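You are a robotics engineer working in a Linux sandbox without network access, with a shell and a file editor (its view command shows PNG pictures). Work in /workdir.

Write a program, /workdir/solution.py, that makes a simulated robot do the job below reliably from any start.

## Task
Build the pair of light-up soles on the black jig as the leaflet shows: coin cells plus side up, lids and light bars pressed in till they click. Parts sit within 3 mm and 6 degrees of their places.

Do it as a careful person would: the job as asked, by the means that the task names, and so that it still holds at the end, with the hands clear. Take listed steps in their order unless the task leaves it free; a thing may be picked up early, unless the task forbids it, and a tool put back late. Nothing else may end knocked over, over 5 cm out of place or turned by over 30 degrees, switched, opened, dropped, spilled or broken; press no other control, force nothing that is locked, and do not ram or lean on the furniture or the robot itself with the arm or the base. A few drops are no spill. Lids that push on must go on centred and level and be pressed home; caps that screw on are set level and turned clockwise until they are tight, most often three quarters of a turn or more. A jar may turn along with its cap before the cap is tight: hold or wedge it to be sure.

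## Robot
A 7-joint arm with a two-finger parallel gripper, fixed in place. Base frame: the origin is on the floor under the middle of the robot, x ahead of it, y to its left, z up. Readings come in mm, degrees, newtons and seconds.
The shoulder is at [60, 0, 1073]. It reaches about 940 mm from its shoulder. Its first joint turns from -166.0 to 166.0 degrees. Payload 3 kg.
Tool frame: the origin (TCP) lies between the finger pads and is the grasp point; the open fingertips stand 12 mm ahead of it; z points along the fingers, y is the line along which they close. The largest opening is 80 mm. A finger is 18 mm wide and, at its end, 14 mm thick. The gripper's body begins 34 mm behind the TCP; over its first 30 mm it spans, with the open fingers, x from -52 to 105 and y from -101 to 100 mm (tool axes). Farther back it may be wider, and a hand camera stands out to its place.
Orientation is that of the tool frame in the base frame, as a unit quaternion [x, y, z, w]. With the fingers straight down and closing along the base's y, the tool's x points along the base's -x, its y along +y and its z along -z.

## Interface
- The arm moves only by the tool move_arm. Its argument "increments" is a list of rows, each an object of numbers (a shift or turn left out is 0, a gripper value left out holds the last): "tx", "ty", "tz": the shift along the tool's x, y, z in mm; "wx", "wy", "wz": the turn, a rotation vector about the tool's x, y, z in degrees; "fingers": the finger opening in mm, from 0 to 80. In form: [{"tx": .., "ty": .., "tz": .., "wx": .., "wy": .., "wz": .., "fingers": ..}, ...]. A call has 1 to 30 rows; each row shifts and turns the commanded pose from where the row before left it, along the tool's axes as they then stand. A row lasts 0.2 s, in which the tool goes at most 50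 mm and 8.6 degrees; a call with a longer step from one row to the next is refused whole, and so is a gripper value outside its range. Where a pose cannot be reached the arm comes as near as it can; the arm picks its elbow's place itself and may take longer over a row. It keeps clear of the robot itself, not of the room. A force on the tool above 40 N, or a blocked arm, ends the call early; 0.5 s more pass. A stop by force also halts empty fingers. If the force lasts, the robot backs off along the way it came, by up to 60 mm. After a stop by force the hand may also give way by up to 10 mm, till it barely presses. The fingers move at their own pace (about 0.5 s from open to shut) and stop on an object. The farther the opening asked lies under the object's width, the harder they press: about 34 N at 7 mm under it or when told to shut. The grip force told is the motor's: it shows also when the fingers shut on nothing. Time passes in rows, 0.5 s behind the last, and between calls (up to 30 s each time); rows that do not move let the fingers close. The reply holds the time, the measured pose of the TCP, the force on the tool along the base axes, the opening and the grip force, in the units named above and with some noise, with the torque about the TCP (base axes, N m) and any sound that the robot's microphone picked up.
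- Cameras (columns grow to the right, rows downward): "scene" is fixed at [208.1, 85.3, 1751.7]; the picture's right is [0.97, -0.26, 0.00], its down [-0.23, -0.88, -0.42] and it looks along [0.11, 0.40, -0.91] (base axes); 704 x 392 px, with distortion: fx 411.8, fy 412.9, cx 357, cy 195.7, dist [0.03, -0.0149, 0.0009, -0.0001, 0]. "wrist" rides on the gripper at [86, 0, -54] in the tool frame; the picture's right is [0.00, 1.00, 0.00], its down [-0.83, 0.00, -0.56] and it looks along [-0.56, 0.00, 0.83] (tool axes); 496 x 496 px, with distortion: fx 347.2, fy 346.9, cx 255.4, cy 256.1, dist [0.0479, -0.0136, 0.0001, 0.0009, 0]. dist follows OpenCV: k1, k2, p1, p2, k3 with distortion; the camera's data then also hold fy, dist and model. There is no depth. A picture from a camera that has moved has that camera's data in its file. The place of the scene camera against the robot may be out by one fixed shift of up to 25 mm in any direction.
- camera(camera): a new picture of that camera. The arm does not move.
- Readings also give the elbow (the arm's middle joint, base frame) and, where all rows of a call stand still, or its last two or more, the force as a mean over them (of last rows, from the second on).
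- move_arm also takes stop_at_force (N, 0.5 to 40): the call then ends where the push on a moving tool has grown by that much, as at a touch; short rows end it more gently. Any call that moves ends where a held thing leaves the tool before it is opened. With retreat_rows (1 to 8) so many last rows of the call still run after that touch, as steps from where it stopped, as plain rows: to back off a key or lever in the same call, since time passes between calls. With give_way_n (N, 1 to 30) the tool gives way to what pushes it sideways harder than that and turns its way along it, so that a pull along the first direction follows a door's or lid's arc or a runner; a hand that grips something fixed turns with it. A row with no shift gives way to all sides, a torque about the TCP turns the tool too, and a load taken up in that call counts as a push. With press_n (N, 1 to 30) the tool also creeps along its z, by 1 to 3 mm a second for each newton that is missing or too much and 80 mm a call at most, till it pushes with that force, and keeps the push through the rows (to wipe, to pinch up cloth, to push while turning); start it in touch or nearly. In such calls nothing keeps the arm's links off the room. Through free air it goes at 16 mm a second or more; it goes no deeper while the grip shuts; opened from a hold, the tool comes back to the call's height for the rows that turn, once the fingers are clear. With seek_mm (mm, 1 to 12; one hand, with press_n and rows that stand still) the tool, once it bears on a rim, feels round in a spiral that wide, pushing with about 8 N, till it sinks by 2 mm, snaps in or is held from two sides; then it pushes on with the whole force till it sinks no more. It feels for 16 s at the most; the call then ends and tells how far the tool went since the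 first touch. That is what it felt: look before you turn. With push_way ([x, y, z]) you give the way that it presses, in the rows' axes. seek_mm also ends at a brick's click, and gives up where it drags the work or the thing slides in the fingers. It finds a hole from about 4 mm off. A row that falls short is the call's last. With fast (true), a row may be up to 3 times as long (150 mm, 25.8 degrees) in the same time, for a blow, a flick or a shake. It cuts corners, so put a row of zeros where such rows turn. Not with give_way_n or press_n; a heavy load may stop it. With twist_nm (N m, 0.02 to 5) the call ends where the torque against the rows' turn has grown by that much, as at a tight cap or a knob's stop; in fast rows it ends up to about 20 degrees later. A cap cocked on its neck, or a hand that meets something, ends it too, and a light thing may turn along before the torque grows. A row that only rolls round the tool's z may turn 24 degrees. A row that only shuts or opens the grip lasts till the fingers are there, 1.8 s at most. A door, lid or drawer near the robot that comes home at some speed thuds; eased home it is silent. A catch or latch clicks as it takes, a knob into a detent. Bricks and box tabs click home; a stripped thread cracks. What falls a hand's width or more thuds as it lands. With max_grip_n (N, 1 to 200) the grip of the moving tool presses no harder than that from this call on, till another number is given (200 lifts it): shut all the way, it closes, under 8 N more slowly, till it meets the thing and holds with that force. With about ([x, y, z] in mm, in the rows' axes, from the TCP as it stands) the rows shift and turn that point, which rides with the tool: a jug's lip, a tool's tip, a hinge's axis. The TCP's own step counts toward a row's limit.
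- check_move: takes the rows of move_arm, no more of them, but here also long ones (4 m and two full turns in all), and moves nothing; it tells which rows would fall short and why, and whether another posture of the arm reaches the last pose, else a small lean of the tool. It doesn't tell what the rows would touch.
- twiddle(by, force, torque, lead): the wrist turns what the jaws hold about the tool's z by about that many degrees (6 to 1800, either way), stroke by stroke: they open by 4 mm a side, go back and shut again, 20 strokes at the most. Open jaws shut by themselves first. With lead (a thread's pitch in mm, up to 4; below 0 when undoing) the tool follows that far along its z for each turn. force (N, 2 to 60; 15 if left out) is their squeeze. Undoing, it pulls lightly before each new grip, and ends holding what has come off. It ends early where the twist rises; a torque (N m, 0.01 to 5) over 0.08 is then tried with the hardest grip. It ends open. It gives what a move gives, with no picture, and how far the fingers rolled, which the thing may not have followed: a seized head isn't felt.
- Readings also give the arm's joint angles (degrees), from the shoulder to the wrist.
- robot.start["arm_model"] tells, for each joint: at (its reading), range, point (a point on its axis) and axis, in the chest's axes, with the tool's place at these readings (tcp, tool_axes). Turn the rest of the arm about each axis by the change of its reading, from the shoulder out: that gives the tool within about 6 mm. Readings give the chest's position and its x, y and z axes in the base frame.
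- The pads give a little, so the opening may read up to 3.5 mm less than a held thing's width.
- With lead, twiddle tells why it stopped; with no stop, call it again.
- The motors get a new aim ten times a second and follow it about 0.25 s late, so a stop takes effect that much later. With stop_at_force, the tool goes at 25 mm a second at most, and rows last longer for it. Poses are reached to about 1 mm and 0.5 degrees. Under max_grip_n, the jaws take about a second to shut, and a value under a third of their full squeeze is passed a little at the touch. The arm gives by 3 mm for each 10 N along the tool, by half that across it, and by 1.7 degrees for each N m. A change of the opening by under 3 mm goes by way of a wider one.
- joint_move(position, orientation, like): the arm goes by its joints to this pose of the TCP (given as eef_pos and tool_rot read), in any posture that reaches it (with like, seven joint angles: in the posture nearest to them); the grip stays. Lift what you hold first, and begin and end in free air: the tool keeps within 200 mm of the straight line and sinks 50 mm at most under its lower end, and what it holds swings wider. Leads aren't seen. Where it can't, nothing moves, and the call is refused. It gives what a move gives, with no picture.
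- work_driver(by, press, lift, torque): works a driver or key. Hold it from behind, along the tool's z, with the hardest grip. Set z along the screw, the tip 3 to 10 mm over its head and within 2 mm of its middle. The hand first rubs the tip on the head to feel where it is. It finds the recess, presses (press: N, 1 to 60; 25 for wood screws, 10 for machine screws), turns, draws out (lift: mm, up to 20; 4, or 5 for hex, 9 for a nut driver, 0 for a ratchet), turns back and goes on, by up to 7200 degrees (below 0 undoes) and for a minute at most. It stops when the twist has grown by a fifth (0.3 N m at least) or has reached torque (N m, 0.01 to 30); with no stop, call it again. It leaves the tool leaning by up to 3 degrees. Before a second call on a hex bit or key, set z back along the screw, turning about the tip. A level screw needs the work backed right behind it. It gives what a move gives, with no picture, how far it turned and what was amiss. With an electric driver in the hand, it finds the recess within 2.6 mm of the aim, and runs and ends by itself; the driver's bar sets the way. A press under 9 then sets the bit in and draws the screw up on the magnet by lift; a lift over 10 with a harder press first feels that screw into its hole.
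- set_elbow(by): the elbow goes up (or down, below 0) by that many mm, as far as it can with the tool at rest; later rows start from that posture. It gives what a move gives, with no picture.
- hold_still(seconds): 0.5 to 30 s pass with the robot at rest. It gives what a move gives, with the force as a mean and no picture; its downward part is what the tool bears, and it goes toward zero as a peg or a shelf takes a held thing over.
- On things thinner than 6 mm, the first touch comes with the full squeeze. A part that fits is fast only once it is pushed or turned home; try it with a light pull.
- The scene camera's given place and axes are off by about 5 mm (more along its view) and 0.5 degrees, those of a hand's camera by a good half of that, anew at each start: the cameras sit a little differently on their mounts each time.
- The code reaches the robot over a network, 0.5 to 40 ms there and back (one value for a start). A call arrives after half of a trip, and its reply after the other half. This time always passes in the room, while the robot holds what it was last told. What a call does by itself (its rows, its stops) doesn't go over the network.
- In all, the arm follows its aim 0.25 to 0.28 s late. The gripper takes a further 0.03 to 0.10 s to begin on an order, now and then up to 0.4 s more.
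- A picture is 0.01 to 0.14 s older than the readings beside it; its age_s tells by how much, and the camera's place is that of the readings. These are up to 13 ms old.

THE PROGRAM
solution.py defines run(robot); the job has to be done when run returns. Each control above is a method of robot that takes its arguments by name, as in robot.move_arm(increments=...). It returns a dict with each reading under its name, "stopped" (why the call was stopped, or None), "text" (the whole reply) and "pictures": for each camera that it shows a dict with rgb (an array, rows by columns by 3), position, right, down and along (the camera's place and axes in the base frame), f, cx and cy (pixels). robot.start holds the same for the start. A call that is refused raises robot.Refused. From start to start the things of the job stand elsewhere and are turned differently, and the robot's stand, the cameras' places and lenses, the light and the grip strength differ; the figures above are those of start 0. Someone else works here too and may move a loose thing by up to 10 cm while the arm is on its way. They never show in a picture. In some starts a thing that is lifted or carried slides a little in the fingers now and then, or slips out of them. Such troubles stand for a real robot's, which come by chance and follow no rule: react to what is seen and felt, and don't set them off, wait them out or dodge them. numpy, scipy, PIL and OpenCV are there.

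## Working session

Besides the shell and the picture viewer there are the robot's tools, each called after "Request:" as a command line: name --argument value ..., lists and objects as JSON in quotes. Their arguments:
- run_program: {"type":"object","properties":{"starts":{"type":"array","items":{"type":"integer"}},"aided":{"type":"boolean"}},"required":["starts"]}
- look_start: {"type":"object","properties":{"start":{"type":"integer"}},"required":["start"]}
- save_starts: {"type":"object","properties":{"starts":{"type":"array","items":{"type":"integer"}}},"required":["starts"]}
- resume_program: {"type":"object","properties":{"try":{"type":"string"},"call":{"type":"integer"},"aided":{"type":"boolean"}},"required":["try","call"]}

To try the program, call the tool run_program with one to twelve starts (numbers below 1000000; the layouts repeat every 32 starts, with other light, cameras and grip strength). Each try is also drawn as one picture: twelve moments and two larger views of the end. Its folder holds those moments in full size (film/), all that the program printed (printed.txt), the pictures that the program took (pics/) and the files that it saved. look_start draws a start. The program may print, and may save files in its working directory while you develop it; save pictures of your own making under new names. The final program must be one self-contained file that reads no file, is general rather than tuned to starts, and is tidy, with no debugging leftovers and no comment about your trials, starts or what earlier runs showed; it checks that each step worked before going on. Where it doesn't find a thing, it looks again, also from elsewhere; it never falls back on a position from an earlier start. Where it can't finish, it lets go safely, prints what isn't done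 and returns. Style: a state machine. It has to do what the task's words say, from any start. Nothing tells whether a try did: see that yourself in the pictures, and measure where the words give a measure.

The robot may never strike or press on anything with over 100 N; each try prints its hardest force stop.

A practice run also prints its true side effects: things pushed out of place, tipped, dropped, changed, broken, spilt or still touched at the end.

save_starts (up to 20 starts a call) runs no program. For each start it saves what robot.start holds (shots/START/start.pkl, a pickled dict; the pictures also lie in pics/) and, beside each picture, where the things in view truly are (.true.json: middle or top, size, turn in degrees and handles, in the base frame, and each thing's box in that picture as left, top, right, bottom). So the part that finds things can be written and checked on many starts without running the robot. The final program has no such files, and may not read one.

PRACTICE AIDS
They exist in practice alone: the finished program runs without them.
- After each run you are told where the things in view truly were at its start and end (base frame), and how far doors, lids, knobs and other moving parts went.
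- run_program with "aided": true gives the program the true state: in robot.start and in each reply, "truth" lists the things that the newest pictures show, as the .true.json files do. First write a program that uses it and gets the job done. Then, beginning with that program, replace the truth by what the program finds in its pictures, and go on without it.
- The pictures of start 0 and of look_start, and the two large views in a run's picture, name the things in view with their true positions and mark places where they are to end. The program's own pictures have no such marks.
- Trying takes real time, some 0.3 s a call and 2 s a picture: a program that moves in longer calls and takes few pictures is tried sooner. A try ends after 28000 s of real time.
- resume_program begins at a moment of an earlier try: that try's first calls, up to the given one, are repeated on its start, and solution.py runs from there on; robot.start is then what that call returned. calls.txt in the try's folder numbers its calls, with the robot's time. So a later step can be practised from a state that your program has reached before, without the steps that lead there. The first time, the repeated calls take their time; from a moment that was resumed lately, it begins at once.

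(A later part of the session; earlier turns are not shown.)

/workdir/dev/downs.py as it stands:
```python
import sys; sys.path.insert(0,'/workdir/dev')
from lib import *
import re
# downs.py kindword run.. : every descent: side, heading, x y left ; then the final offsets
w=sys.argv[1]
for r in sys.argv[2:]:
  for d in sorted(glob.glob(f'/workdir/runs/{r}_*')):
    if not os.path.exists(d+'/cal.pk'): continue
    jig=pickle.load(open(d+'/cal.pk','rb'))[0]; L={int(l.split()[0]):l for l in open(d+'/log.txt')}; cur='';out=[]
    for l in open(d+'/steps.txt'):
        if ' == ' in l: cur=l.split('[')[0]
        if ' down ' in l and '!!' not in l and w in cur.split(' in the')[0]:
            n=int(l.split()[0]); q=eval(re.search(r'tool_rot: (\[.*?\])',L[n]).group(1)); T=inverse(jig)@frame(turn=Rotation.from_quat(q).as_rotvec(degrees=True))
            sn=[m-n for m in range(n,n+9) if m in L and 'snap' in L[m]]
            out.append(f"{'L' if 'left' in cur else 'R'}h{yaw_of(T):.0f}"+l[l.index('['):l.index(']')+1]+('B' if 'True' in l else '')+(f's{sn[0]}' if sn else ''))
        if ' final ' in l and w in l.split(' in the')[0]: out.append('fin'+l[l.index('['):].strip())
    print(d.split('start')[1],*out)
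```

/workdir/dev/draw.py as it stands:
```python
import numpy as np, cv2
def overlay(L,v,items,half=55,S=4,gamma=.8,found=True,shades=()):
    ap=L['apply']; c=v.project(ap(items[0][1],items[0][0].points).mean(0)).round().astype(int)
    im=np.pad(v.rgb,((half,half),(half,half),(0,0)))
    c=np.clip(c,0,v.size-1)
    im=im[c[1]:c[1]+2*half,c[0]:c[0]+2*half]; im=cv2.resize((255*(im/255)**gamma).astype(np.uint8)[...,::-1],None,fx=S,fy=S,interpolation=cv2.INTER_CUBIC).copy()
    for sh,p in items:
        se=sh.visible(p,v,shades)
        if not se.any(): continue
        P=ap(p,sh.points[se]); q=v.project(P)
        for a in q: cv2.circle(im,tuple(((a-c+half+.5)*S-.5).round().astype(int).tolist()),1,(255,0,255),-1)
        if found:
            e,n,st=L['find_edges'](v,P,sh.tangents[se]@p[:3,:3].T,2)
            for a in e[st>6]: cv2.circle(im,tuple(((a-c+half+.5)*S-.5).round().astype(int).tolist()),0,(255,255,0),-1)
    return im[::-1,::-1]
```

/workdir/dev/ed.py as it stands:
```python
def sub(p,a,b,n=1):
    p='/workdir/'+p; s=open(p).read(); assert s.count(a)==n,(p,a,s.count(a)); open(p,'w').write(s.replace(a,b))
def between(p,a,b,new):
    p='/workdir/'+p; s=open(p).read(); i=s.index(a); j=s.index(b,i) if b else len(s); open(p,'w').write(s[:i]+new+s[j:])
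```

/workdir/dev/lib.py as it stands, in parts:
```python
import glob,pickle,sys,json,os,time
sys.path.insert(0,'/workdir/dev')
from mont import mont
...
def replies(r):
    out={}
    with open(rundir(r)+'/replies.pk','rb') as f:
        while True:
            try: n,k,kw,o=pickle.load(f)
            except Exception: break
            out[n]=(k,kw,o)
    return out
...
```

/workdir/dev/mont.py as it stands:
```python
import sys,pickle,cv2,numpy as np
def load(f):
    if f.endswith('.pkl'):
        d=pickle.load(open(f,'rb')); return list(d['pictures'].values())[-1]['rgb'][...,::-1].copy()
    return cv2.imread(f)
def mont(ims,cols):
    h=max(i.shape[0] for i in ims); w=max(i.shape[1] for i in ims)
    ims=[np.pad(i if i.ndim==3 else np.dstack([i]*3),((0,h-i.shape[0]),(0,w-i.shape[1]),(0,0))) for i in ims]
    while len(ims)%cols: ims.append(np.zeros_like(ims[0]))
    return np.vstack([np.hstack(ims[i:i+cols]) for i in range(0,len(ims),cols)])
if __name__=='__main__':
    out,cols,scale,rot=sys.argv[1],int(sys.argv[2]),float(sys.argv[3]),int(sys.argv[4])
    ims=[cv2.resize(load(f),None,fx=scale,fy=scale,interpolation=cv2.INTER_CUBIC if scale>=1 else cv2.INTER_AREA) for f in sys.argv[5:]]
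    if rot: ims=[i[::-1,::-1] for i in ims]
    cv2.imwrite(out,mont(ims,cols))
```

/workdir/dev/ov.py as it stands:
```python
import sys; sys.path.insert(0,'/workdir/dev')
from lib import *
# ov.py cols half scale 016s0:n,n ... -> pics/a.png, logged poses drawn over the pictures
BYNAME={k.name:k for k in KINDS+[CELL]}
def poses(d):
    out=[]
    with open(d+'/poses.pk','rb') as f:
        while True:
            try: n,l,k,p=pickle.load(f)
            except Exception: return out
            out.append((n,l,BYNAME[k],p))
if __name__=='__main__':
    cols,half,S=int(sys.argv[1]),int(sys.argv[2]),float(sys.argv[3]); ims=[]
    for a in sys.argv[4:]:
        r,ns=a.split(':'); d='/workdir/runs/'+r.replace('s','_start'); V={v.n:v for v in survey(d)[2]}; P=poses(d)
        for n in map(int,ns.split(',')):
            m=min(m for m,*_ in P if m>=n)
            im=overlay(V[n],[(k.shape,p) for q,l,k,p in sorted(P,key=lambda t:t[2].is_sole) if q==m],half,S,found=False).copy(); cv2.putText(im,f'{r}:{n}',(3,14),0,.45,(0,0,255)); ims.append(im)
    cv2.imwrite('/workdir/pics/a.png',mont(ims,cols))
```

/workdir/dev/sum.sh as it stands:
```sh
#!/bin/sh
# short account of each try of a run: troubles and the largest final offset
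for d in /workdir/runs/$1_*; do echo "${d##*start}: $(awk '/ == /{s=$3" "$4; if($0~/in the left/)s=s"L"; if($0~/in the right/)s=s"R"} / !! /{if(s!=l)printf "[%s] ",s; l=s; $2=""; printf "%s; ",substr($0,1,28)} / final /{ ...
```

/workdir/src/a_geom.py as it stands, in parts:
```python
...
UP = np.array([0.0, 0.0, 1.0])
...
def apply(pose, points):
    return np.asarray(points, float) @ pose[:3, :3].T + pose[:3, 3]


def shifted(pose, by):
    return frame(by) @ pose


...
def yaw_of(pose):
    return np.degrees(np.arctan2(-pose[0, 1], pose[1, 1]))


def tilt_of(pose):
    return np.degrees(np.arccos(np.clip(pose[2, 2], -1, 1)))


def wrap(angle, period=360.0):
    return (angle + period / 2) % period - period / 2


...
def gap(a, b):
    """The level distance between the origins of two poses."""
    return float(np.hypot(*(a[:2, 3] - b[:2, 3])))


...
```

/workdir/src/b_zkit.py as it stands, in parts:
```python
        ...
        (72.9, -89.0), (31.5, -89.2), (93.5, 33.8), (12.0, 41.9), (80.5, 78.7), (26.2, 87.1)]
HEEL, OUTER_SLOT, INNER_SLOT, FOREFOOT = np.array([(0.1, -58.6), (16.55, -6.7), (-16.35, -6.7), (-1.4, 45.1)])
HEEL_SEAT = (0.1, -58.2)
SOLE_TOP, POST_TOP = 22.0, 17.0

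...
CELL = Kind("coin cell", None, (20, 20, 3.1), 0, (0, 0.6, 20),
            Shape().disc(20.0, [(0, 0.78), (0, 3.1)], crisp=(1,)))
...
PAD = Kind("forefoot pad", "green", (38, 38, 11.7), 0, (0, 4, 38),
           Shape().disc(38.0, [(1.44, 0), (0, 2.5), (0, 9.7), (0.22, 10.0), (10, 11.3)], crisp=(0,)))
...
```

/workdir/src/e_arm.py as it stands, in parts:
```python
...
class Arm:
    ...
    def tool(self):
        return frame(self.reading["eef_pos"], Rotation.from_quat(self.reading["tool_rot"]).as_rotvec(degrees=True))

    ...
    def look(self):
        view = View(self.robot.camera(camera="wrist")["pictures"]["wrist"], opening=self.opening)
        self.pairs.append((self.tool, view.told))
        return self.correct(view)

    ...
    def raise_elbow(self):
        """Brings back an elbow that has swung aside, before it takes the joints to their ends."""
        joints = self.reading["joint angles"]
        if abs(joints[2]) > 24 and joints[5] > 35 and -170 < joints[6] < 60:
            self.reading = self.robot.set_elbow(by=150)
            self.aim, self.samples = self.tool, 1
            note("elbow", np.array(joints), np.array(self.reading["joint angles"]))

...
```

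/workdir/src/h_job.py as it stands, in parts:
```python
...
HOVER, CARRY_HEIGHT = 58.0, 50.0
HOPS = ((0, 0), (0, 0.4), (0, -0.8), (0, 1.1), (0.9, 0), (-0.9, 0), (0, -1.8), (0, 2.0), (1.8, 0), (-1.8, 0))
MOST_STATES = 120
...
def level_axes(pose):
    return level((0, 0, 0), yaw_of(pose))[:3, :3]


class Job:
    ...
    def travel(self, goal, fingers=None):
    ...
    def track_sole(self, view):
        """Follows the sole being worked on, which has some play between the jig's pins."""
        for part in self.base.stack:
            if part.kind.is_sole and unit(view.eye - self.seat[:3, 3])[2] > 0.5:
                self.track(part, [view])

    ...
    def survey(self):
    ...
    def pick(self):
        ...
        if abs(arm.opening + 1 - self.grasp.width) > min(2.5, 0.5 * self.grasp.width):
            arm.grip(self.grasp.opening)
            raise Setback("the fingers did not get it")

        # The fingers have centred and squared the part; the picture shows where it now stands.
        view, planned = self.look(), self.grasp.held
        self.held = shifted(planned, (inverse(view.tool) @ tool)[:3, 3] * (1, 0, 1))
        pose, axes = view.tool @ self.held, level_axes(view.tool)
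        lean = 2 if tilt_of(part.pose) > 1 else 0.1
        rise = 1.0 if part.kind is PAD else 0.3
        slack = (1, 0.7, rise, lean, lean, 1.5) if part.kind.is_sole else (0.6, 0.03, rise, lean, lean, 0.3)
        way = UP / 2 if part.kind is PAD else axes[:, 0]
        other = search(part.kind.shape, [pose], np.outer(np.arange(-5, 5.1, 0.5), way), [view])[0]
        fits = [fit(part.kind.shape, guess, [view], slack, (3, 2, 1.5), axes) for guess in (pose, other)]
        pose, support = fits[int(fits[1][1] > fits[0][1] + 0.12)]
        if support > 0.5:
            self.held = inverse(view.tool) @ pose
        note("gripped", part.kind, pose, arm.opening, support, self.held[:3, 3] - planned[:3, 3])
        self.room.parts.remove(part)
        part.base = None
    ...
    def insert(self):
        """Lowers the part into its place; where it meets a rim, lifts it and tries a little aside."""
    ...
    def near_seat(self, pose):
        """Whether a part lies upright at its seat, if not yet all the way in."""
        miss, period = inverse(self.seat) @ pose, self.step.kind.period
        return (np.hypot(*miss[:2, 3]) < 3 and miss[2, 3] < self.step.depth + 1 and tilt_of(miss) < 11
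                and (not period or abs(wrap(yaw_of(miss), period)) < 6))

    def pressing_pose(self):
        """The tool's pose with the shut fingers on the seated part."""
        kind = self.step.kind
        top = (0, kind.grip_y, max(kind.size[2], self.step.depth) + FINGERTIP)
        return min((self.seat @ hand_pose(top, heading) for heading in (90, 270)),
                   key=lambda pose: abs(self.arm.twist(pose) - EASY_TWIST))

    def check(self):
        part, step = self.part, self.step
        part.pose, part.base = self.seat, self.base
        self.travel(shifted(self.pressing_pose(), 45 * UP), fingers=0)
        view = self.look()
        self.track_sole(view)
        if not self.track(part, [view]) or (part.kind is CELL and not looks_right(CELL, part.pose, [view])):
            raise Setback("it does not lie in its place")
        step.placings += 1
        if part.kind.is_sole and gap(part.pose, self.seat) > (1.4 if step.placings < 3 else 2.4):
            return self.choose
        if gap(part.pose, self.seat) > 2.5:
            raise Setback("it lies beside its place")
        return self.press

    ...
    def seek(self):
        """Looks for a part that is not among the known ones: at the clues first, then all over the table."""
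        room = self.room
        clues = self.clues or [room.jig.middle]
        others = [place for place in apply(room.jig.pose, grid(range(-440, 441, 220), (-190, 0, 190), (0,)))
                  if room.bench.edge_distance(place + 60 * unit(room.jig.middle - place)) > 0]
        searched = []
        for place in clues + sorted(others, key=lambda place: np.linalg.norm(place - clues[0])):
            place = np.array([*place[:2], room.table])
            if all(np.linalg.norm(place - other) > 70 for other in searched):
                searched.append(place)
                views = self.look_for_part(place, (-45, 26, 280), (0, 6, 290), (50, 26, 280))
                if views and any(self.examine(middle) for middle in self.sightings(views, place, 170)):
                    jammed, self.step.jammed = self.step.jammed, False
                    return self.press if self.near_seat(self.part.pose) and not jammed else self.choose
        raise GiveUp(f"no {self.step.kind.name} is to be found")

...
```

Request:
run_program --starts '[72,73,79,84,85,86,87,88]' --aided true

```text
start 72: the program ran to its end; ended at 482 s after 412 calls; force stops 0; side effects: none; picture: runs/018_start72/film.png
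truly, at the start (base frame, mm): left trainer sole middle [262.0, 602.0, 751.0], turned -41.0 degrees; battery case middle [176.0, 455.0, 748.0], turned -82.0 degrees; coin cell middle [141.0, 629.0, 759.0], turned -28.0 degrees; forefoot pad middle [34.0, 527.0, 746.0], turned -64.0 degrees; right trainer sole middle [508.0, 316.0, 751.0], turned -42.0 degrees; battery case middle [323.0, 283.0, 748.0], turned 11.0 degrees; coin cell middle [556.0, 242.0, 759.0], turned -66.0 degrees; forefoot pad middle [446.0, 178.0, 746.0], turned -107.0 degrees; light bar middle [221.0, 343.0, 746.0], turned 63.0 degrees; light bar middle [290.0, 755.0, 746.0], turned -25.0 degrees; battery lid middle [112.0, 480.0, 744.0], turned 35.0 degrees; light bar middle [299.0, 231.0, 746.0], turned -99.0 degrees; light bar middle [633.0, 336.0, 746.0], turned -87.0 degrees; battery lid middle [454.0, 98.0, 744.0], turned -116.0 degrees; small top block middle [-28.0, 603.0, 757.0], turned -42.0 degrees; medium top block middle [-82.0, 660.0, 758.0], turned -47.0 degrees
truly, at the end (base frame, mm): left trainer sole middle [343.0, 495.0, 761.0], turned -45.0 degrees; battery case middle [301.0, 453.0, 767.0], turned -45.0 degrees; forefoot pad middle [375.0, 526.0, 772.0], turned -133.0 degrees; right trainer sole middle [415.0, 420.0, 761.0], turned -45.0 degrees; battery case middle [374.0, 379.0, 767.0], turned -45.0 degrees; forefoot pad middle [446.0, 453.0, 772.0], turned -107.0 degrees; light bar middle [326.0, 502.0, 771.0], turned -44.0 degrees; light bar middle [350.0, 478.0, 771.0], turned -45.0 degrees; battery lid middle [301.0, 453.0, 775.0], turned -45.0 degrees; light bar middle [422.0, 404.0, 771.0], turned -45.0 degrees; light bar middle [399.0, 427.0, 771.0],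 turned -45.0 degrees; battery lid middle [374.0, 379.0, 775.0], turned -45.0 degrees; light-up sole leaflet middle [569.0, 665.0, 873.0], turned -49.0 degrees; parts board middle [556.0, 242.0, 748.0], turned -66.0 degrees; parts board middle [141.0, 629.0, 748.0], turned -28.0 degrees; medium heel part middle [134.0, 763.0, 770.0], turned -42.0 degrees
Both soles are built.

start 73: the program ran to its end; ended at 483 s after 407 calls; force stops 0; side effects: none; picture: runs/018_start73/film.png
truly, at the start (base frame, mm): left trainer sole middle [312.0, 597.0, 751.0], turned -42.0 degrees; battery case middle [229.0, 431.0, 748.0], turned 92.0 degrees; coin cell middle [245.0, 700.0, 759.0], turned -43.0 degrees; forefoot pad middle [202.0, 607.0, 746.0], turned 10.0 degrees; right trainer sole middle [583.0, 326.0, 751.0], turned -37.0 degrees; battery case middle [388.0, 260.0, 748.0], turned -25.0 degrees; coin cell middle [681.0, 299.0, 759.0], turned -35.0 degrees; forefoot pad middle [484.0, 228.0, 746.0], turned -105.0 degrees; light bar middle [186.0, 537.0, 746.0], turned 178.0 degrees; light bar middle [148.0, 507.0, 746.0], turned 45.0 degrees; battery lid middle [76.0, 532.0, 744.0], turned 11.0 degrees; light bar middle [441.0, 179.0, 746.0], turned 133.0 degrees; light bar middle [516.0, 119.0, 746.0], turned 65.0 degrees; battery lid middle [265.0, 365.0, 744.0], turned -176.0 degrees
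truly, at the end (base frame, mm): left trainer sole middle [414.0, 494.0, 761.0], turned -45.0 degrees; battery case middle [372.0, 452.0, 767.0], turned 135.0 degrees; forefoot pad middle [446.0, 524.0, 772.0], turned -46.0 degrees; right trainer sole middle [487.0, 421.0, 761.0], turned -45.0 degrees; battery case middle [445.0, 380.0, 767.0], turned -45.0 degrees; forefoot pad middle [517.0, 453.0, 772.0], turned -112.0 degrees; light bar middle [397.0, 501.0, 771.0], turned 135.0 degrees; light bar middle [421.0, 477.0, 771.0], turned -45.0 degrees; battery lid middle [445.0, 380.0, 775.0], turned -45.0 degrees; light bar middle [494.0, 404.0, 771.0], turned 135.0 degrees; light bar middle [470.0, 428.0, 771.0], turned 135.0 degrees; battery lid middle [372.0, 452.0, 775.0], turned 135.0 degrees; light-up sole leaflet middle [700.0, 570.0, 873.0], turned -46.0 degrees; parts board middle [681.0, 299.0, 748.0], turned -35.0 degrees; medium heel part middle [205.0, 763.0, 770.0], turned -42.0 degrees; large top block middle [113.0, 673.0, 759.0], turned -43.0 degrees
Both soles are built.

start 79: the program ran to its end; ended at 563 s after 464 calls; force stops 0; side effects: none; picture: runs/018_start79/film.png
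truly, at the start (base frame, mm): left trainer sole middle [393.0, 660.0, 751.0], turned -50.0 degrees; battery case middle [264.0, 573.0, 748.0], turned 155.0 degrees; coin cell middle [298.0, 726.0, 759.0], turned -21.0 degrees; forefoot pad middle [233.0, 658.0, 746.0], turned 76.0 degrees; right trainer sole middle [630.0, 386.0, 751.0], turned 138.0 degrees; battery case middle [437.0, 406.0, 748.0], turned -57.0 degrees; coin cell middle [727.0, 336.0, 759.0], turned -30.0 degrees; forefoot pad middle [600.0, 225.0, 746.0], turned 14.0 degrees; light bar middle [341.0, 471.0, 746.0], turned -153.0 degrees; light bar middle [228.0, 500.0, 746.0], turned -131.0 degrees; battery lid middle [154.0, 618.0, 744.0], turned -1.0 degrees; light bar middle [632.0, 271.0, 746.0], turned 30.0 degrees; light bar middle [465.0, 328.0, 746.0], turned 131.0 degrees; battery lid middle [342.0, 379.0, 744.0], turned 108.0 degrees; small top block middle [114.0, 674.0, 757.0], turned -42.0 degrees; medium top block middle [59.0, 730.0, 758.0], turned -47.0 degrees
truly, at the end (base frame, mm): left trainer sole middle [484.0, 565.0, 761.0], turned -45.0 degrees; battery case middle [517.0, 450.0, 767.0], turned 135.0 degrees; forefoot pad middle [518.0, 596.0, 772.0], turned -6.0 degrees; right trainer sole middle [557.0, 491.0, 761.0], turned -45.0 degrees; battery case middle [443.0, 524.0, 767.0], turned -45.0 degrees; forefoot pad middle [589.0, 525.0, 772.0], turned 23.0 degrees; light bar middle [468.0, 571.0, 771.0], turned 135.0 degrees; light bar middle [541.0, 498.0, 771.0], turned 135.0 degrees; battery lid middle [517.0, 450.0, 775.0], turned -45.0 degrees; light bar middle [565.0, 475.0, 771.0], turned -45.0 degrees; light bar middle [491.0, 548.0, 771.0], turned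 135.0 degrees; battery lid middle [443.0, 524.0, 775.0], turned 135.0 degrees; light-up sole leaflet middle [678.0, 772.0, 873.0], turned -38.0 degrees; parts board middle [727.0, 336.0, 748.0], turned -30.0 degrees; parts board middle [298.0, 726.0, 748.0], turned -21.0 degrees; medium heel part middle [276.0, 834.0, 770.0], turned -42.0 degrees
Both soles are built.

start 84: the program ran to its end; ended at 490 s after 411 calls; force stops 0; side effects: none; picture: runs/018_start84/film.png
truly, at the start (base frame, mm): left trainer sole middle [173.0, 610.0, 751.0], turned -139.0 degrees; battery case middle [173.0, 366.0, 748.0], turned 103.0 degrees; coin cell middle [199.0, 716.0, 759.0], turned -34.0 degrees; forefoot pad middle [87.0, 577.0, 746.0], turned -46.0 degrees; right trainer sole middle [536.0, 353.0, 751.0], turned -45.0 degrees; battery case middle [89.0, 432.0, 748.0], turned 144.0 degrees; coin cell middle [676.0, 359.0, 759.0], turned -72.0 degrees; forefoot pad middle [344.0, 236.0, 746.0], turned 1.0 degrees; light bar middle [253.0, 698.0, 746.0], turned 139.0 degrees; light bar middle [75.0, 512.0, 746.0], turned 93.0 degrees; battery lid middle [271.0, 323.0, 744.0], turned 42.0 degrees; light bar middle [416.0, 185.0, 746.0], turned -70.0 degrees; light bar middle [280.0, 254.0, 746.0], turned -43.0 degrees; battery lid middle [422.0, 103.0, 744.0], turned -180.0 degrees; parts board middle [676.0, 359.0, 748.0], turned -72.0 degrees
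truly, at the end (base frame, mm): left trainer sole middle [344.0, 494.0, 761.0], turned -44.0 degrees; battery case middle [302.0, 452.0, 767.0], turned 136.0 degrees; forefoot pad middle [448.0, 454.0, 772.0], turned -126.0 degrees; right trainer sole middle [416.0, 421.0, 761.0], turned -45.0 degrees; battery case middle [375.0, 380.0, 767.0], turned 135.0 degrees; forefoot pad middle [376.0, 525.0, 772.0], turned -16.0 degrees; light bar middle [327.0, 500.0, 771.0], turned 136.0 degrees; light bar middle [400.0, 428.0, 771.0], turned -45.0 degrees; battery lid middle [302.0, 452.0, 775.0], turned -44.0 degrees; light bar middle [423.0, 404.0, 771.0], turned -46.0 degrees; light bar middle [351.0, 477.0, 771.0], turned -45.0 degrees; battery lid middle [375.0, 380.0, 775.0], turned 134.0 degrees; light-up sole leaflet middle [570.0, 624.0, 873.0], turned -46.0 degrees; parts board middle [199.0, 716.0, 748.0], turned -34.0 degrees; medium heel part middle [134.0, 763.0, 770.0], turned -42.0 degrees; large top block middle [42.0, 673.0, 759.0], turned -43.0 degrees
Both soles are built.

start 85: the program ran to its end; ended at 474 s after 403 calls; force stops 0; side effects: none; picture: runs/018_start85/film.png
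truly, at the start (base frame, mm): left trainer sole middle [198.0, 659.0, 751.0], turned -44.0 degrees; battery case middle [92.0, 552.0, 748.0], turned 33.0 degrees; coin cell middle [158.0, 816.0, 759.0], turned -51.0 degrees; forefoot pad middle [4.0, 552.0, 746.0], turned -124.0 degrees; right trainer sole middle [454.0, 418.0, 751.0], turned -49.0 degrees; battery case middle [360.0, 215.0, 748.0], turned -107.0 degrees; coin cell middle [608.0, 425.0, 759.0], turned -47.0 degrees; forefoot pad middle [450.0, 289.0, 746.0], turned -123.0 degrees; light bar middle [120.0, 453.0, 746.0], turned 89.0 degrees; light bar middle [98.0, 729.0, 746.0], turned 26.0 degrees; battery lid middle [206.0, 405.0, 744.0], turned 34.0 degrees; light bar middle [138.0, 392.0, 746.0], turned 3.0 degrees; light bar middle [307.0, 297.0, 746.0], turned -144.0 degrees; battery lid middle [239.0, 352.0, 744.0], turned 95.0 degrees
truly, at the end (base frame, mm): left trainer sole middle [272.0, 564.0, 761.0], turned -45.0 degrees; battery case middle [231.0, 523.0, 767.0], turned -44.0 degrees; forefoot pad middle [305.0, 595.0, 772.0], turned 159.0 degrees; right trainer sole middle [345.0, 492.0, 761.0], turned -46.0 degrees; battery case middle [302.0, 451.0, 767.0], turned -45.0 degrees; forefoot pad middle [376.0, 525.0, 772.0], turned -126.0 degrees; light bar middle [256.0, 571.0, 771.0], turned -45.0 degrees; light bar middle [329.0, 499.0, 771.0], turned -45.0 degrees; battery lid middle [231.0, 523.0, 775.0], turned -44.0 degrees; light bar middle [352.0, 475.0, 771.0], turned -46.0 degrees; light bar middle [279.0, 548.0, 771.0], turned 135.0 degrees; battery lid middle [302.0, 451.0, 775.0], turned 135.0 degrees; light-up sole leaflet middle [490.0, 730.0, 873.0], turned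 -41.0 degrees; parts board middle [158.0, 816.0, 748.0], turned -51.0 degrees; parts board middle [608.0, 425.0, 748.0], turned -47.0 degrees; medium heel part middle [63.0, 834.0, 770.0], turned -42.0 degrees
Both soles are built.

start 86: the program ran to its end; ended at 480 s after 413 calls; force stops 0; side effects: none; picture: runs/018_start86/film.png
truly, at the start (base frame, mm): left trainer sole middle [206.0, 527.0, 751.0], turned -39.0 degrees; battery case middle [265.0, 401.0, 748.0], turned -1.0 degrees; coin cell middle [345.0, 680.0, 759.0], turned -17.0 degrees; forefoot pad middle [315.0, 782.0, 746.0], turned 122.0 degrees; right trainer sole middle [589.0, 409.0, 751.0], turned 139.0 degrees; battery case middle [480.0, 306.0, 748.0], turned 58.0 degrees; coin cell middle [695.0, 371.0, 759.0], turned -30.0 degrees; forefoot pad middle [599.0, 305.0, 746.0], turned 35.0 degrees; light bar middle [206.0, 420.0, 746.0], turned 118.0 degrees; light bar middle [311.0, 291.0, 746.0], turned 24.0 degrees; battery lid middle [224.0, 706.0, 744.0], turned 92.0 degrees; light bar middle [540.0, 278.0, 746.0], turned -101.0 degrees; light bar middle [345.0, 333.0, 746.0], turned 144.0 degrees; battery lid middle [505.0, 192.0, 744.0], turned 107.0 degrees; small top block middle [8.0, 638.0, 757.0], turned -42.0 degrees; large top block middle [77.0, 708.0, 759.0], turned -43.0 degrees
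truly, at the end (base frame, mm): left trainer sole middle [379.0, 529.0, 761.0], turned -44.0 degrees; forefoot pad middle [411.0, 560.0, 772.0], turned 78.0 degrees; right trainer sole middle [451.0, 456.0, 761.0], turned -46.0 degrees; battery case middle [409.0, 415.0, 767.0], turned 135.0 degrees; forefoot pad middle [482.0, 489.0, 772.0], turned 34.0 degrees; light bar middle [362.0, 536.0, 771.0], turned 135.0 degrees; light bar middle [435.0, 463.0, 771.0], turned -45.0 degrees; battery lid middle [338.0, 487.0, 775.0], turned 136.0 degrees; light bar middle [458.0, 440.0, 771.0], turned -45.0 degrees; light bar middle [386.0, 513.0, 771.0], turned 136.0 degrees; battery lid middle [409.0, 415.0, 775.0], turned 135.0 degrees; parts board middle [345.0, 680.0, 748.0], turned -17.0 degrees; light-up sole leaflet middle [645.0, 663.0, 873.0], turned -46.0 degrees; parts board middle [695.0, 371.0, 748.0], turned -30.0 degrees; medium heel part middle [170.0, 799.0, 770.0], turned -42.0 degrees; large top block middle [77.0, 708.0, 759.0], turned -43.0 degrees
Both soles are built.

start 87: the program ran to its end; ended at 506 s after 435 calls; force stops 0; side effects: none; picture: runs/018_start87/film.png
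truly, at the start (base frame, mm): left trainer sole middle [232.0, 773.0, 751.0], turned -42.0 degrees; battery case middle [182.0, 576.0, 748.0], turned -148.0 degrees; coin cell middle [160.0, 848.0, 759.0], turned -66.0 degrees; forefoot pad middle [72.0, 805.0, 746.0], turned 4.0 degrees; right trainer sole middle [469.0, 489.0, 751.0], turned -43.0 degrees; battery case middle [471.0, 370.0, 748.0], turned 81.0 degrees; coin cell middle [635.0, 552.0, 759.0], turned -43.0 degrees; forefoot pad middle [398.0, 293.0, 746.0], turned -136.0 degrees; light bar middle [64.0, 653.0, 746.0], turned 155.0 degrees; light bar middle [85.0, 611.0, 746.0], turned 114.0 degrees; battery lid middle [123.0, 543.0, 744.0], turned 40.0 degrees; light bar middle [251.0, 454.0, 746.0], turned -176.0 degrees; light bar middle [306.0, 403.0, 746.0], turned 158.0 degrees; battery lid middle [218.0, 526.0, 744.0], turned -105.0 degrees
truly, at the end (base frame, mm): left trainer sole middle [307.0, 671.0, 761.0], turned -45.0 degrees; battery case middle [266.0, 630.0, 767.0], turned 135.0 degrees; forefoot pad middle [339.0, 702.0, 772.0], turned -87.0 degrees; right trainer sole middle [380.0, 598.0, 761.0], turned -46.0 degrees; battery case middle [339.0, 557.0, 767.0], turned 134.0 degrees; forefoot pad middle [412.0, 631.0, 772.0], turned -144.0 degrees; light bar middle [387.0, 582.0, 771.0], turned 134.0 degrees; light bar middle [314.0, 655.0, 771.0], turned 135.0 degrees; battery lid middle [339.0, 557.0, 775.0], turned -46.0 degrees; light bar middle [291.0, 678.0, 771.0], turned 136.0 degrees; light bar middle [364.0, 605.0, 771.0], turned 133.0 degrees; battery lid middle [266.0, 630.0, 775.0], turned 136.0 degrees; light-up sole leaflet middle [540.0, 822.0, 873.0],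 turned -42.0 degrees; parts board middle [160.0, 848.0, 748.0], turned -66.0 degrees; parts board middle [635.0, 552.0, 748.0], turned -43.0 degrees; medium heel part middle [99.0, 940.0, 770.0], turned -42.0 degrees
left sole: it is not where it was
Both soles are built.

start 88: the program ran to its end; ended at 573 s after 460 calls; force stops 0; side effects: none; picture: runs/018_start88/film.png
truly, at the start (base frame, mm): left trainer sole middle [301.0, 570.0, 751.0], turned -39.0 degrees; battery case middle [402.0, 209.0, 748.0], turned -134.0 degrees; coin cell middle [268.0, 701.0, 759.0], turned -39.0 degrees; forefoot pad middle [174.0, 603.0, 746.0], turned -20.0 degrees; right trainer sole middle [609.0, 361.0, 751.0], turned -54.0 degrees; battery case middle [280.0, 374.0, 748.0], turned -110.0 degrees; coin cell middle [655.0, 275.0, 759.0], turned -55.0 degrees; forefoot pad middle [447.0, 164.0, 746.0], turned 113.0 degrees; light bar middle [364.0, 304.0, 746.0], turned 171.0 degrees; light bar middle [384.0, 662.0, 746.0], turned -158.0 degrees; battery lid middle [215.0, 449.0, 744.0], turned 77.0 degrees; light bar middle [517.0, 239.0, 746.0], turned 38.0 degrees; light bar middle [441.0, 263.0, 746.0], turned 27.0 degrees; battery lid middle [559.0, 162.0, 744.0], turned 137.0 degrees; small top block middle [43.0, 603.0, 757.0], turned -42.0 degrees; large top block middle [113.0, 673.0, 759.0], turned -43.0 degrees
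truly, at the end (base frame, mm): left trainer sole middle [414.0, 493.0, 761.0], turned -45.0 degrees; battery case middle [445.0, 379.0, 767.0], turned 135.0 degrees; forefoot pad middle [446.0, 525.0, 772.0], turned -102.0 degrees; right trainer sole middle [486.0, 420.0, 761.0], turned -45.0 degrees; battery case middle [372.0, 452.0, 767.0], turned 135.0 degrees; forefoot pad middle [517.0, 453.0, 772.0], turned 123.0 degrees; light bar middle [397.0, 500.0, 771.0], turned 136.0 degrees; light bar middle [420.0, 477.0, 771.0], turned 135.0 degrees; battery lid middle [372.0, 452.0, 775.0], turned -45.0 degrees; light bar middle [493.0, 404.0, 771.0], turned -45.0 degrees; light bar middle [470.0, 427.0, 771.0], turned -45.0 degrees; battery lid middle [445.0, 379.0, 775.0], turned 135.0 degrees; light-up sole leaflet middle [679.0, 632.0, 873.0], turned -53.0 degrees; parts board middle [655.0, 275.0, 748.0], turned -55.0 degrees; parts board middle [268.0, 701.0, 748.0], turned -39.0 degrees; medium heel part middle [205.0, 763.0, 770.0], turned -42.0 degrees
coin cell in the right sole: it slipped from the fingers
blue light bar in the right sole: it slipped from the fingers
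blue light bar in the right sole: it does not go home
Both soles are built.
```

```bash
cd /workdir; cp -r src src018; dev/sum.sh 018; grep -h elbow runs/018_start7[29]/steps.txt | head -8; grep -c elbow runs/018_*/steps.txt | cut -d: -f2 | xargs; python - <<'E'
import sys; sys.path.insert(0,'/workdir/dev')
from lib import *
R=replies('/workdir/runs/018_start88')
n=[n for n in R if R[n][0]=='camera'][60]; t=R[n][2]['truth']; print(type(t), str(t)[:900])
print(str(R[n+1][2].get('truth'))[:200])
E
awk '/blue light bar in the right sole \[[0-9]/{p=1} /== forefoot/{p=0} p' runs/018_start88/steps.txt | grep -v "track right\|sighting" | cut -c1-110
```

```text
72: [battery lidR] 242  hop; [blue lightL] 320  hop; [forefoot padR] 392  slid; max 1.5
73: [battery lidR] 245  hop; 250  hop; max 0.9
79: 35  short 15; 47  short 15; [battery lidL] 229  hop; 234  hop; 244  hop; 254  hop; 260  hop; [forefoot padL] 417  slid; max 1.0
84: [left sole] 52  hop; [battery lidL] 219  hop; 224  hop; max 1.4
85: [forefoot padR] 383  slid; max 0.9
86: [battery lidL] 201  hop; 205  hop; [blue lightL] 312  hop; 320  hop; [forefoot padL] 369  slid; [forefoot padR] 394  slid; max 1.1
87: [left sole] 38  it is not where it was; [battery lidL] 218  hop; 225  hop; 230  hop; 235  hop; 248  hop; max 1.2
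88: [battery caseR] 128  slid; [coin cellR] 176  it slipped from the fin; 200  slid; [blue lightR] 353  it slipped from the fin; 371  it does not go home; max 0.8
5 elbow [29.6 -15.4 24.5 133.4 6.5 70.0 -5.4] [29.6 -15.3 24.5 133.3 6.5 70.0 -5.4]
14 elbow [32.3 -10.0 25.5 131.0 3.4 82.1 -3.5] [32.3 -9.9 25.5 130.9 3.4 82.1 -3.4]
17 elbow [54.1 23.7 39.9 94.7 -12.4 91.6 9.3] [66.5 20.7 24.8 94.9 -7.1 90.8 5.4]
24 elbow [66.4 4.1 33.7 125.9 -3.2 48.0 2.5] [66.5 4.1 33.7 125.8 -3.2 48.1 2.5]
37 elbow [7.7 25.7 43.7 124.4 -27.9 39.9 -74.8] [15.5 22.9 35.7 124.8 -21.6 38.2 -79.0]
410 elbow [32.8 17.2 24.7 118.3 -18.5 58.5 -26.4] [32.8 17.2 24.7 118.3 -18.5 58.5 -26.3]
33 elbow [22.7 43.1 28.2 89.6 -23.6 53.5 -80.0] [29.6 41.0 19.6 90.2 -16.5 51.8 -83.6]
100 elbow [11.7 52.6 38.6 94.2 -41.8 48.2 -156.9] [27.4 45.6 19.3 95.8 -20.5 41.9 -168.4]
6 2 2 5 4 2 2 1
<class 'list'> [{'name': 'left trainer sole', 'centre': [413.0, 493.0, 761.0], 'size': [72.0, 181.0, 22.0], 'yaw': -45.0, 'tilt': 0, 'foot_top_z': [750.0, 772.0]}, {'name': 'battery case', 'centre': [444.0, 380.0, 767.0], 'size': [29.0, 35.0, 16.0], 'yaw': 135.0, 'tilt': 0, 'foot_top_z': [759.0, 774.0]}, {'name': 'coin cell', 'centre': [372.0, 451.0, 772.0], 'size': [20.0, 20.0, 3.0], 'yaw': -113.0, 'tilt': 0, 'foot_top_z': [771.0, 774.0]}, {'name': 'forefoot pad', 'centre': [174.0, 603.0, 746.0], 'size': [38.0, 38.0, 12.0], 'yaw': -20.0, 'tilt': 0, 'foot_top_z': [740.0, 752.0]}, {'name': 'right trainer sole', 'centre': [486.0, 420.0, 761.0], 'size': [72.0, 181.0, 22.0], 'yaw': -45.0, 'tilt': 0, 'foot_top_z': [750.0, 772.0]}, {'name': 'battery case', 'centre': [372.0, 452.0, 767.0], 'size': [29.0, 35.0, 16.0], 'yaw': 136.0, 'tilt': 0, 'foot_top_z': [759.0, 774.0]}, {'name': 'coin cell', 'centre': [444.
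[{'name': 'left trainer sole', 'centre': [413.0, 493.0, 761.0], 'size': [72.0, 181.0, 22.0], 'yaw': -45.0, 'tilt': 0, 'foot_top_z': [750.0, 772.0]}, {'name': 'battery case', 'centre': [444.0, 380.0, 7
342 == blue light bar in the right sole [440.7 263.0 740.1] pitch 0.01 twist 81.98 width 8.90
344 track blue light bar 0.99 [0.0 -0.3] -0.27
347 at [-0.0 -0.4 0.2]
349 gripped blue light bar 7.90 0.84 [0.6 0.0 -0.3]
352 in hand blue light bar 0.83
353 !! it slipped from the fingers
366 examined 0.94 [35.0 -6.7 31.7] 0.95
366 found [35.0 -6.7 31.7] 0.95
369 pressed 12.00 -6.24 
370 pressed 25.00 -6.64 
371 !! it does not go home
383 examined 0.91 [35.0 -6.7 31.6] 1.00
383 found [35.0 -6.7 31.6] 1.00
383 == blue light bar in the right sole [469.2 427.3 765.4] pitch 1.00 twist -0.67 width 8.90
385 track blue light bar 0.98 [0.2 0.2] -0.27
388 at [-0.5 -0.2 -0.2]
390 gripped blue light bar 7.90 0.80 [0.6 0.0 0.1]
392 in hand blue light bar 0.90
400 down [-0.3 0.0 1.0] left 0.73 False [0.5 -0.6 0.4] 
404 track blue light bar 0.98 [-0.4 1.0] 0.02
407 pressed 12.00 -0.32 snap
```

```bash
cd /workdir && python dev/downs.py lid 018 | cut -c1-300; cat > dev/errs.py <<'E'
import sys; sys.path.insert(0,'/workdir/dev')
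from ov import *
from collections import defaultdict
def true_of(T,k,p):
    m=apply(p,k.middle); w=k.name.split()[-1]
    c=[t for t in T if t['name'].endswith(w) and np.linalg.norm(m-t['centre'])<14]
    return min(c,key=lambda t:np.linalg.norm(m-t['centre'])) if c else None
def dataset(run):
    for d in sorted(glob.glob(f'/workdir/runs/{run}_*')):
        R=replies(d); arm,jig,vs=survey(d); V={v.n:v for v in vs}; rows=[]
        for n,l,k,p in poses(d):
            m=max(i for i in V if i<=n); t=true_of(R[m][2]['truth'],k,p)
            if t: rows.append((m,l,k,p,t,V[m]))
        off=np.median([apply(p,k.middle)-t['centre'] for m,l,k,p,t,v in rows if l=='track' and k.is_sole and gap(p,jig)<80],0)
        off[2]=jig[2,3]-750
        yield d,jig,off,rows
if __name__=='__main__':
    S=defaultdict(list)
    for run in sys.argv[1:]:
      for d,jig,off,rows in dataset(run):
        for m,l,k,p,t,v in rows:
            on=gap(p,jig)<130; e=apply(p,k.middle)-t['centre']-off; ye=wrap(yaw_of(p)-t['yaw'],k.period) if k.period else 0
            S[(k.name.split()[-1],l,'jig' if on else 'table')].append([*(e@level_axes(v.tool)),ye])
    for key in sorted(S):
        a=np.array(S[key]); print('%-28s'%' '.join(key),len(a),'mean',a.mean(0),'sd',a.std(0),'max',abs(a).max(0))
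E
python dev/errs.py 018
```

```text
72 Lh90[-0.1 -0.1 1.0]s1 Rh90[0.0 -0.1 2.0]B Rh90[0.2 0.5 1.1]s6 fin[-0.3 0.2] fin[-0.2 0.2]
73 Lh90[0.1 -0.3 0.2]s0 Rh90[0.3 0.2 2.3]B Rh90[0.2 0.3 2.3]Bs6 Rh90[-0.1 -0.4 0.3]s0 fin[-0.0 -0.4] fin[-0.1 0.1]
79 Lh90[-0.2 0.6 2.5]B Lh90[-0.1 0.6 2.5]B Lh90[-0.0 -0.5 4.2]B Lh90[0.1 1.4 4.2]B Lh90[0.7 -0.2 2.6]B Lh90[-1.1 0.2 1.2]s6 Rh90[0.8 0.2 0.9]s1 fin[-0.6 0.4] fin[0.6 0.4]
84 Lh91[-0.1 0.2 2.0]B Lh91[0.1 0.6 2.1]Bs5 Lh91[-0.2 -0.7 0.1]s0 Rh89[0.5 0.2 1.1]s1 fin[-0.6 -0.2] fin[0.0 0.6]
85 Lh90[-0.3 0.3 1.4]s6 Rh90[0.1 -0.0 0.3]s0 fin[-0.3 -0.1] fin[-0.5 -0.4]
86 Lh-180[0.1 0.2 4.4]B Lh180[-0.1 0.3 4.4]Bs6 Lh180[-0.3 -0.6 0.2]s0 Rh90[0.1 -0.1 0.5]s0 fin[0.6 0.3] fin[-0.3 -0.4]
87 Lh90[-0.1 0.0 1.3] Lh90[-0.1 0.7 1.3] Lh90[-0.0 -0.6 1.2] Lh90[0.0 1.3 4.4]B Lh90[0.9 -0.1 2.2]Bs5 Lh91[-0.7 -0.0 0.2]s0 Rh90[0.4 -0.3 1.2]s6 fin[-0.4 -0.3] fin[0.3 0.3]
88 Lh90[-0.2 -0.0 -0.1]s0 Rh89[-0.1 -0.1 0.0]s0 fin[-0.6 -0.2] fin[0.1 0.2]
bar gripped jig              1 mean [ 0.36 -0.17 -0.23  0.57] sd [0. 0. 0. 0.] max [0.36 0.17 0.23 0.57]
bar gripped table            32 mean [-0.17 -0.04 -0.2  -0.13] sd [0.52 0.35 0.36 0.46] max [1.27 0.9  1.   1.17]
bar in hand jig              67 mean [-0.05 -0.09  0.05 -0.05] sd [0.5  0.31 0.4  0.41] max [1.23 0.71 1.06 1.12]
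bar track jig                65 mean [ 0.71 -0.06 -1.01  0.05] sd [0.54 0.36 0.49 0.29] max [1.77 0.96 1.56 0.89]
bar track table              32 mean [-0.02 -0.05  0.49 -0.19] sd [0.4  0.45 0.23 0.27] max [0.83 0.89 1.1  0.71]
case gripped table           16 mean [-0.11  0.   -0.4   0.01] sd [0.32 0.46 0.21 0.44] max [0.55 0.83 0.72 0.92]
case in hand jig             33 mean [ 0.16 -0.05 -0.12 -0.02] sd [0.32 0.35 0.43 0.45] max [0.77 0.72 1.5  0.85]
case maybe slid jig          1 mean [ 0.22 -0.08 -0.53 -0.45] sd [0. 0. 0. 0.] max [0.22 0.08 0.53 0.45]
case track jig               16 mean [ 0.11 -0.12 -0.5  -0.  ] sd [0.31 0.42 0.02 0.41] max [0.81 0.95 0.52 0.91]
case track table             16 mean [ 0.05 -0.06 -0.35  0.11] sd [0.35 0.39 0.19 0.31] max [0.63 0.73 0.69 0.72]
cell gripped table           17 mean [ 0.27 -0.33 -0.67  0.  ] sd [0.94 0.38 0.22 0.  ] max [2.9  1.19 1.26 0.  ]
cell in hand jig             34 mean [ 0.2  -0.17 -0.53  0.  ] sd [0.37 0.36 0.58 0.  ] max [1.03 0.82 2.22 0.  ]
cell maybe slid jig          2 mean [-0.37 -0.04 -1.18  0.  ] sd [0.67 0.19 1.11 0.  ] max [1.04 0.23 2.29 0.  ]
cell track jig               16 mean [0.18 0.02 0.25 0.  ] sd [0.35 0.43 0.03 0.  ] max [0.75 1.11 0.29 0.  ]
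cell track table             17 mean [-0.06 -0.08 -0.76  0.  ] sd [0.33 0.31 0.25 0.  ] max [0.51 0.68 1.47 0.  ]
lid gripped table            16 mean [-0.15 -0.07 -0.4  -0.01] sd [0.45 0.39 0.35 0.42] max [0.92 0.92 0.82 0.71]
lid in hand jig              49 mean [ 0.07 -0.03 -0.13 -0.06] sd [0.39 0.41 0.33 0.39] max [0.85 0.98 0.87 1.02]
lid track jig                32 mean [ 0.39 -0.06 -0.94  0.06] sd [0.48 0.37 0.46 0.35] max [1.39 0.87 2.79 0.75]
lid track table              16 mean [ 0.11 -0.05  0.26  0.07] sd [0.41 0.41 0.15 0.3 ] max [0.7  0.87 0.6  0.49]
pad gripped table            16 mean [ 0.47 -0.   -0.75  0.  ] sd [0.62 0.31 0.55 0.  ] max [1.43 0.57 1.87 0.  ]
pad in hand jig              38 mean [ 0.55 -0.05 -0.56  0.  ] sd [0.61 0.32 0.64 0.  ] max [1.63 0.78 2.   0.  ]
pad maybe slid jig           9 mean [ 0.55 -0.1  -0.12  0.  ] sd [0.51 0.27 0.94 0.  ] max [1.14 0.54 1.97 0.  ]
pad track jig                32 mean [ 0.11 -0.1  -0.58  0.  ] sd [0.31 0.42 0.05 0.  ] max [0.71 1.01 0.68 0.  ]
pad track table              16 mean [-0.05 -0.17 -0.3   0.  ] sd [0.41 0.42 0.15 0.  ] max [0.76 0.88 0.52 0.  ]
sole gripped table           16 mean [ 0.21 -0.06 -0.32 -0.05] sd [0.31 0.34 0.13 0.35] max [0.74 0.68 0.55 0.67]
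sole in hand jig             33 mean [ 0.04 -0.12 -0.33 -0.01] sd [0.33 0.33 0.32 0.2 ] max [0.69 0.69 0.92 0.45]
sole track jig               336 mean [ 0.05 -0.   -0.05 -0.04] sd [0.38 0.35 0.03 0.25] max [1.15 0.98 0.15 0.9 ]
sole track table             16 mean [ 0.42 -0.11 -0.46 -0.02] sd [0.49 0.39 0.26 0.35] max [1.47 0.68 0.72 0.7 ]
```

```bash
cd /workdir && cat > /tmp/a.py <<'E'
import sys; sys.path.insert(0,'/workdir/dev')
from errs import *
np.set_printoptions(precision=1)
out=defaultdict(list)
for d,jig,off,rows in dataset('018'):
    for m,l,k,p,t,v in rows:
        if k in(PAD,CELL) and l in('gripped','in hand'):
            A=level_axes(v.tool); tr=(np.array(t['centre'])+off-v.tool[:3,3])@A; es=(apply(p,k.middle)-v.tool[:3,3])@A
            if l=='gripped': out[k.name].append(f"\n{d[-2:]}:{m} p{180-tilt_of(v.tool):.0f} est{es[::2]} true")
            out[k.name].append(f"{tr[::2]}t{t['tilt']}")
for k in out: print(k,*out[k])
E
python /tmp/a.py
```

```text
coin cell 
72:147 p0 est[ -0.2 -11.2] true [  0.5 -10.5]t1 [ -0.2 -10.8]t1 [ -0.6 -10.7]t1 
72:176 p0 est[  0.7 -10.3] true [ 0.3 -9.7]t4 [ 0.5 -9.3]t4 [-0.2 -9.4]t4 
73:140 p8 est[ -0.9 -11.9] true [ -0.4 -11.4]t1 [ -0.6 -11.9]t1 [ -1.1 -11.8]t1 
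73:168 p0 est[  0.5 -10.9] true [ -0.5 -10.1]t3 [  0.3 -10.2]t2 [ -0.3 -10.1]t2 
79:163 p0 est[  0.1 -10.7] true [  0.4 -10.1]t1 [  0.1 -10.7]t1 [ -0.1 -10.9]t2 
79:185 p0 est[  0.3 -10.5] true [ 0.1 -9.8]t3 [-0.2 -9.5]t3 [ -0.3 -10. ]t3 
84:159 p0 est[  0.2 -11.1] true [  0.7 -10.2]t1 [ -0.2 -11.1]t1 [  0.4 -10.4]t1 
84:181 p0 est[  0.5 -11.5] true [  0.3 -11.1]t0 [  0.8 -11.6]t0 [  0.6 -11.7]t0 
85:149 p16 est[ -3.2 -11.9] true [ -2.5 -11.3]t1 [ -3.  -11.9]t1 [ -2.5 -11.3]t1 
85:174 p0 est[ -0.1 -11. ] true [ -0.5 -10.4]t2 [ -0.2 -10.8]t3 [ -0.6 -11. ]t2 
86:150 p0 est[  0.1 -11.1] true [  0.3 -10.7]t3 [ -0.1 -10.2]t3 [ -0.3 -10.4]t3 
86:172 p0 est[  0.1 -10.6] true [ -1.3 -10.2]t2 [ -0.4 -10.2]t2 [ -0.3 -10.4]t2 
87:163 p24 est[ -1.8 -12.8] true [ -1.2 -12.3]t0 [ -1.9 -12.4]t0 [ -2.4 -13.2]t0 
87:185 p4 est[ -0.8 -11.9] true [ -0.1 -11. ]t0 [ -0.7 -11.4]t0 [ -0.9 -11.6]t1 
88:151 p0 est[  0.1 -10.5] true [-0.6 -9.7]t2 [-1.  -9.5]t2 [-0.5 -9.7]t2 
88:174 p0 est[  0.6 -10.8] true [-0.7 -9.5]t3 
88:195 p8 est[  1.5 -12.1] true [ -1.4 -11.7]t6 [ -1.9 -11.2]t6 [ -1.4 -10.8]t5 [  1.  -11.1]t15 [  0.8 -11.3]t15
forefoot pad 
72:367 p0 est[  0.8 -10.4] true [ 0.7 -9.5]t0 [ -0.1 -10. ]t0 [ 0.6 -9.9]t0 
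72:389 p0 est[  0.2 -10.2] true [-0.6 -9.5]t3 [-0.6 -9.1]t3 [-0.8 -9.1]t1 [-1.5 -8.6]t1 
73:359 p0 est[  0.9 -10.8] true [-0.  -9.9]t0 [ 0.6 -9.7]t0 [  0.5 -10.4]t0 
73:386 p0 est[  0.7 -11. ] true [ -0.2 -10.1]t0 [ -0.4 -10.3]t0 [-0.3 -9.9]t0 
79:414 p0 est[ -0.7 -10.3] true [  0.7 -10.3]t1 [  0.2 -10.5]t1 [  0.4 -10.1]t2 [  1.1 -10.2]t2 
79:439 p0 est[ 0.3 -9.3] true [ 0.2 -8.8]t2 [ 0.4 -8.7]t3 [ 0.1 -9.7]t3 
84:369 p0 est[  0.9 -10.8] true [  0.3 -10.1]t0 [  0.5 -10.5]t0 [  0.8 -10.5]t0 
84:391 p0 est[ 0.9 -8.8] true [ 0.4 -8.5]t4 [ 0.6 -9.3]t4 [ 0.7 -9. ]t4 
85:350 p0 est[  1.  -10.8] true [ 0.1 -9.9]t0 [ -0.1 -10.1]t0 [ 0.4 -9.9]t0 
85:378 p0 est[-0.3 -9.9] true [-0.3 -8.3]t5 [-0.9 -8.3]t5 [-0.4 -7.6]t5 [-0.1 -8.3]t4 [-0.5 -7.9]t4 
86:366 p12 est[  2.5 -12. ] true [  1.4 -10.6]t3 [  1.6 -10.7]t3 [  1.3 -11.1]t1 [  1.  -10.3]t1 
86:391 p0 est[  1.4 -10.7] true [-0.1 -8.8]t2 [-0.1 -8.7]t3 [ 0.9 -9.3]t1 [ 0. -9.]t1 
87:393 p12 est[  2.4 -11.7] true [  1.9 -10.9]t0 [  0.8 -11.2]t1 [  1.4 -10.7]t0 
87:415 p0 est[ 1.1 -7.5] true [ 0.6 -7.8]t7 [ 0.1 -8.2]t7 [ 0.5 -7.5]t7 
88:415 p0 est[  0.4 -10.6] true [ -0.2 -10. ]t0 [-0.1 -9.7]t0 [ -0.1 -10.4]t0 
88:438 p0 est[-0.  -9.7] true [ 0.  -9.6]t2 [-0.5 -9. ]t2 [-0.5 -8.8]t2
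```

```bash
cd /workdir && cat > /tmp/e.py <<'E'
import sys; sys.path.insert(0,'/workdir/dev')
from ed import *
J='src/h_job.py'; A='src/e_arm.py'; K='src/b_zkit.py'
sub(K,'HEEL_SEAT = (0.1, -58.2)\n','')
sub(K,'HEEL_SEAT','HEEL',2)
sub(K,'(0.1, -58.6)','(0.1, -58.5)')
sub(J,'HOPS = ((0, 0), (0, 0.4), (0, -0.8), (0, 1.1), (0.9, 0), (-0.9, 0), (0, -1.8), (0, 2.0), (1.8, 0), (-1.8, 0))',
 '''HOPS = ((0, 0), (0, 0.5), (0, -0.4), (-0.7, 0), (0.7, 0), (0, 1.2), (0, -1.2), (-0.7, 0.7), (0.7, 0.7),
        (0, 2.2), (0, -2.2), (1.7, 0), (-1.7, 0))''')
sub(A,'abs(joints[2]) > 24','abs(joints[2]) > 34')
sub(J,'''        self.travel(shifted(self.pressing_pose(), 45 * UP), fingers=0)
        view = self.look()
        self.track_sole(view)
''','''        view = self.hover()
''')
sub(J,'''    def check(self):''','''    def hover(self):
        """Brings the shut fingers over the seat and returns a picture from there."""
        self.travel(shifted(self.pressing_pose(), 45 * UP), fingers=0)
        view = self.look()
        self.track_sole(view)
        return view

    def check(self):''')
sub(J,'''                    return self.press if self.near_seat(self.part.pose) and not jammed else self.choose
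''','''                    if jammed or not self.near_seat(self.part.pose):
                        return self.choose
                    self.hover()
                    return self.press
''')
between(J,'        lean = 2 if tilt_of','        way = UP / 2','''        lean = 2 if tilt_of(part.pose) > 1 or not part.kind.period else 0.1
        slack = ((1, 0.7, 0.3, lean, lean, 1.5) if part.kind.is_sole else
                 (0.15, 0.03, 1, lean, lean, 0.3) if part.kind is PAD else (0.5, 0.03, 0.3, lean, lean, 0.3))
''')
E
python /tmp/e.py && ./build.sh; grep -B1 -A3 "short" runs/018_start79/steps.txt | head; grep -c sighting runs/018_start79/steps.txt
```

```text
35 calibrated 0.07 [520.3 527.2 750.3]
35 !! short 15
47 !! short 15
59 stock 16
59 == left sole [393.2 659.8 739.9] pitch 0.02 twist -24.07 width 58
61 track left sole 0.94 [0.1 -0.2] 0.00
0
```

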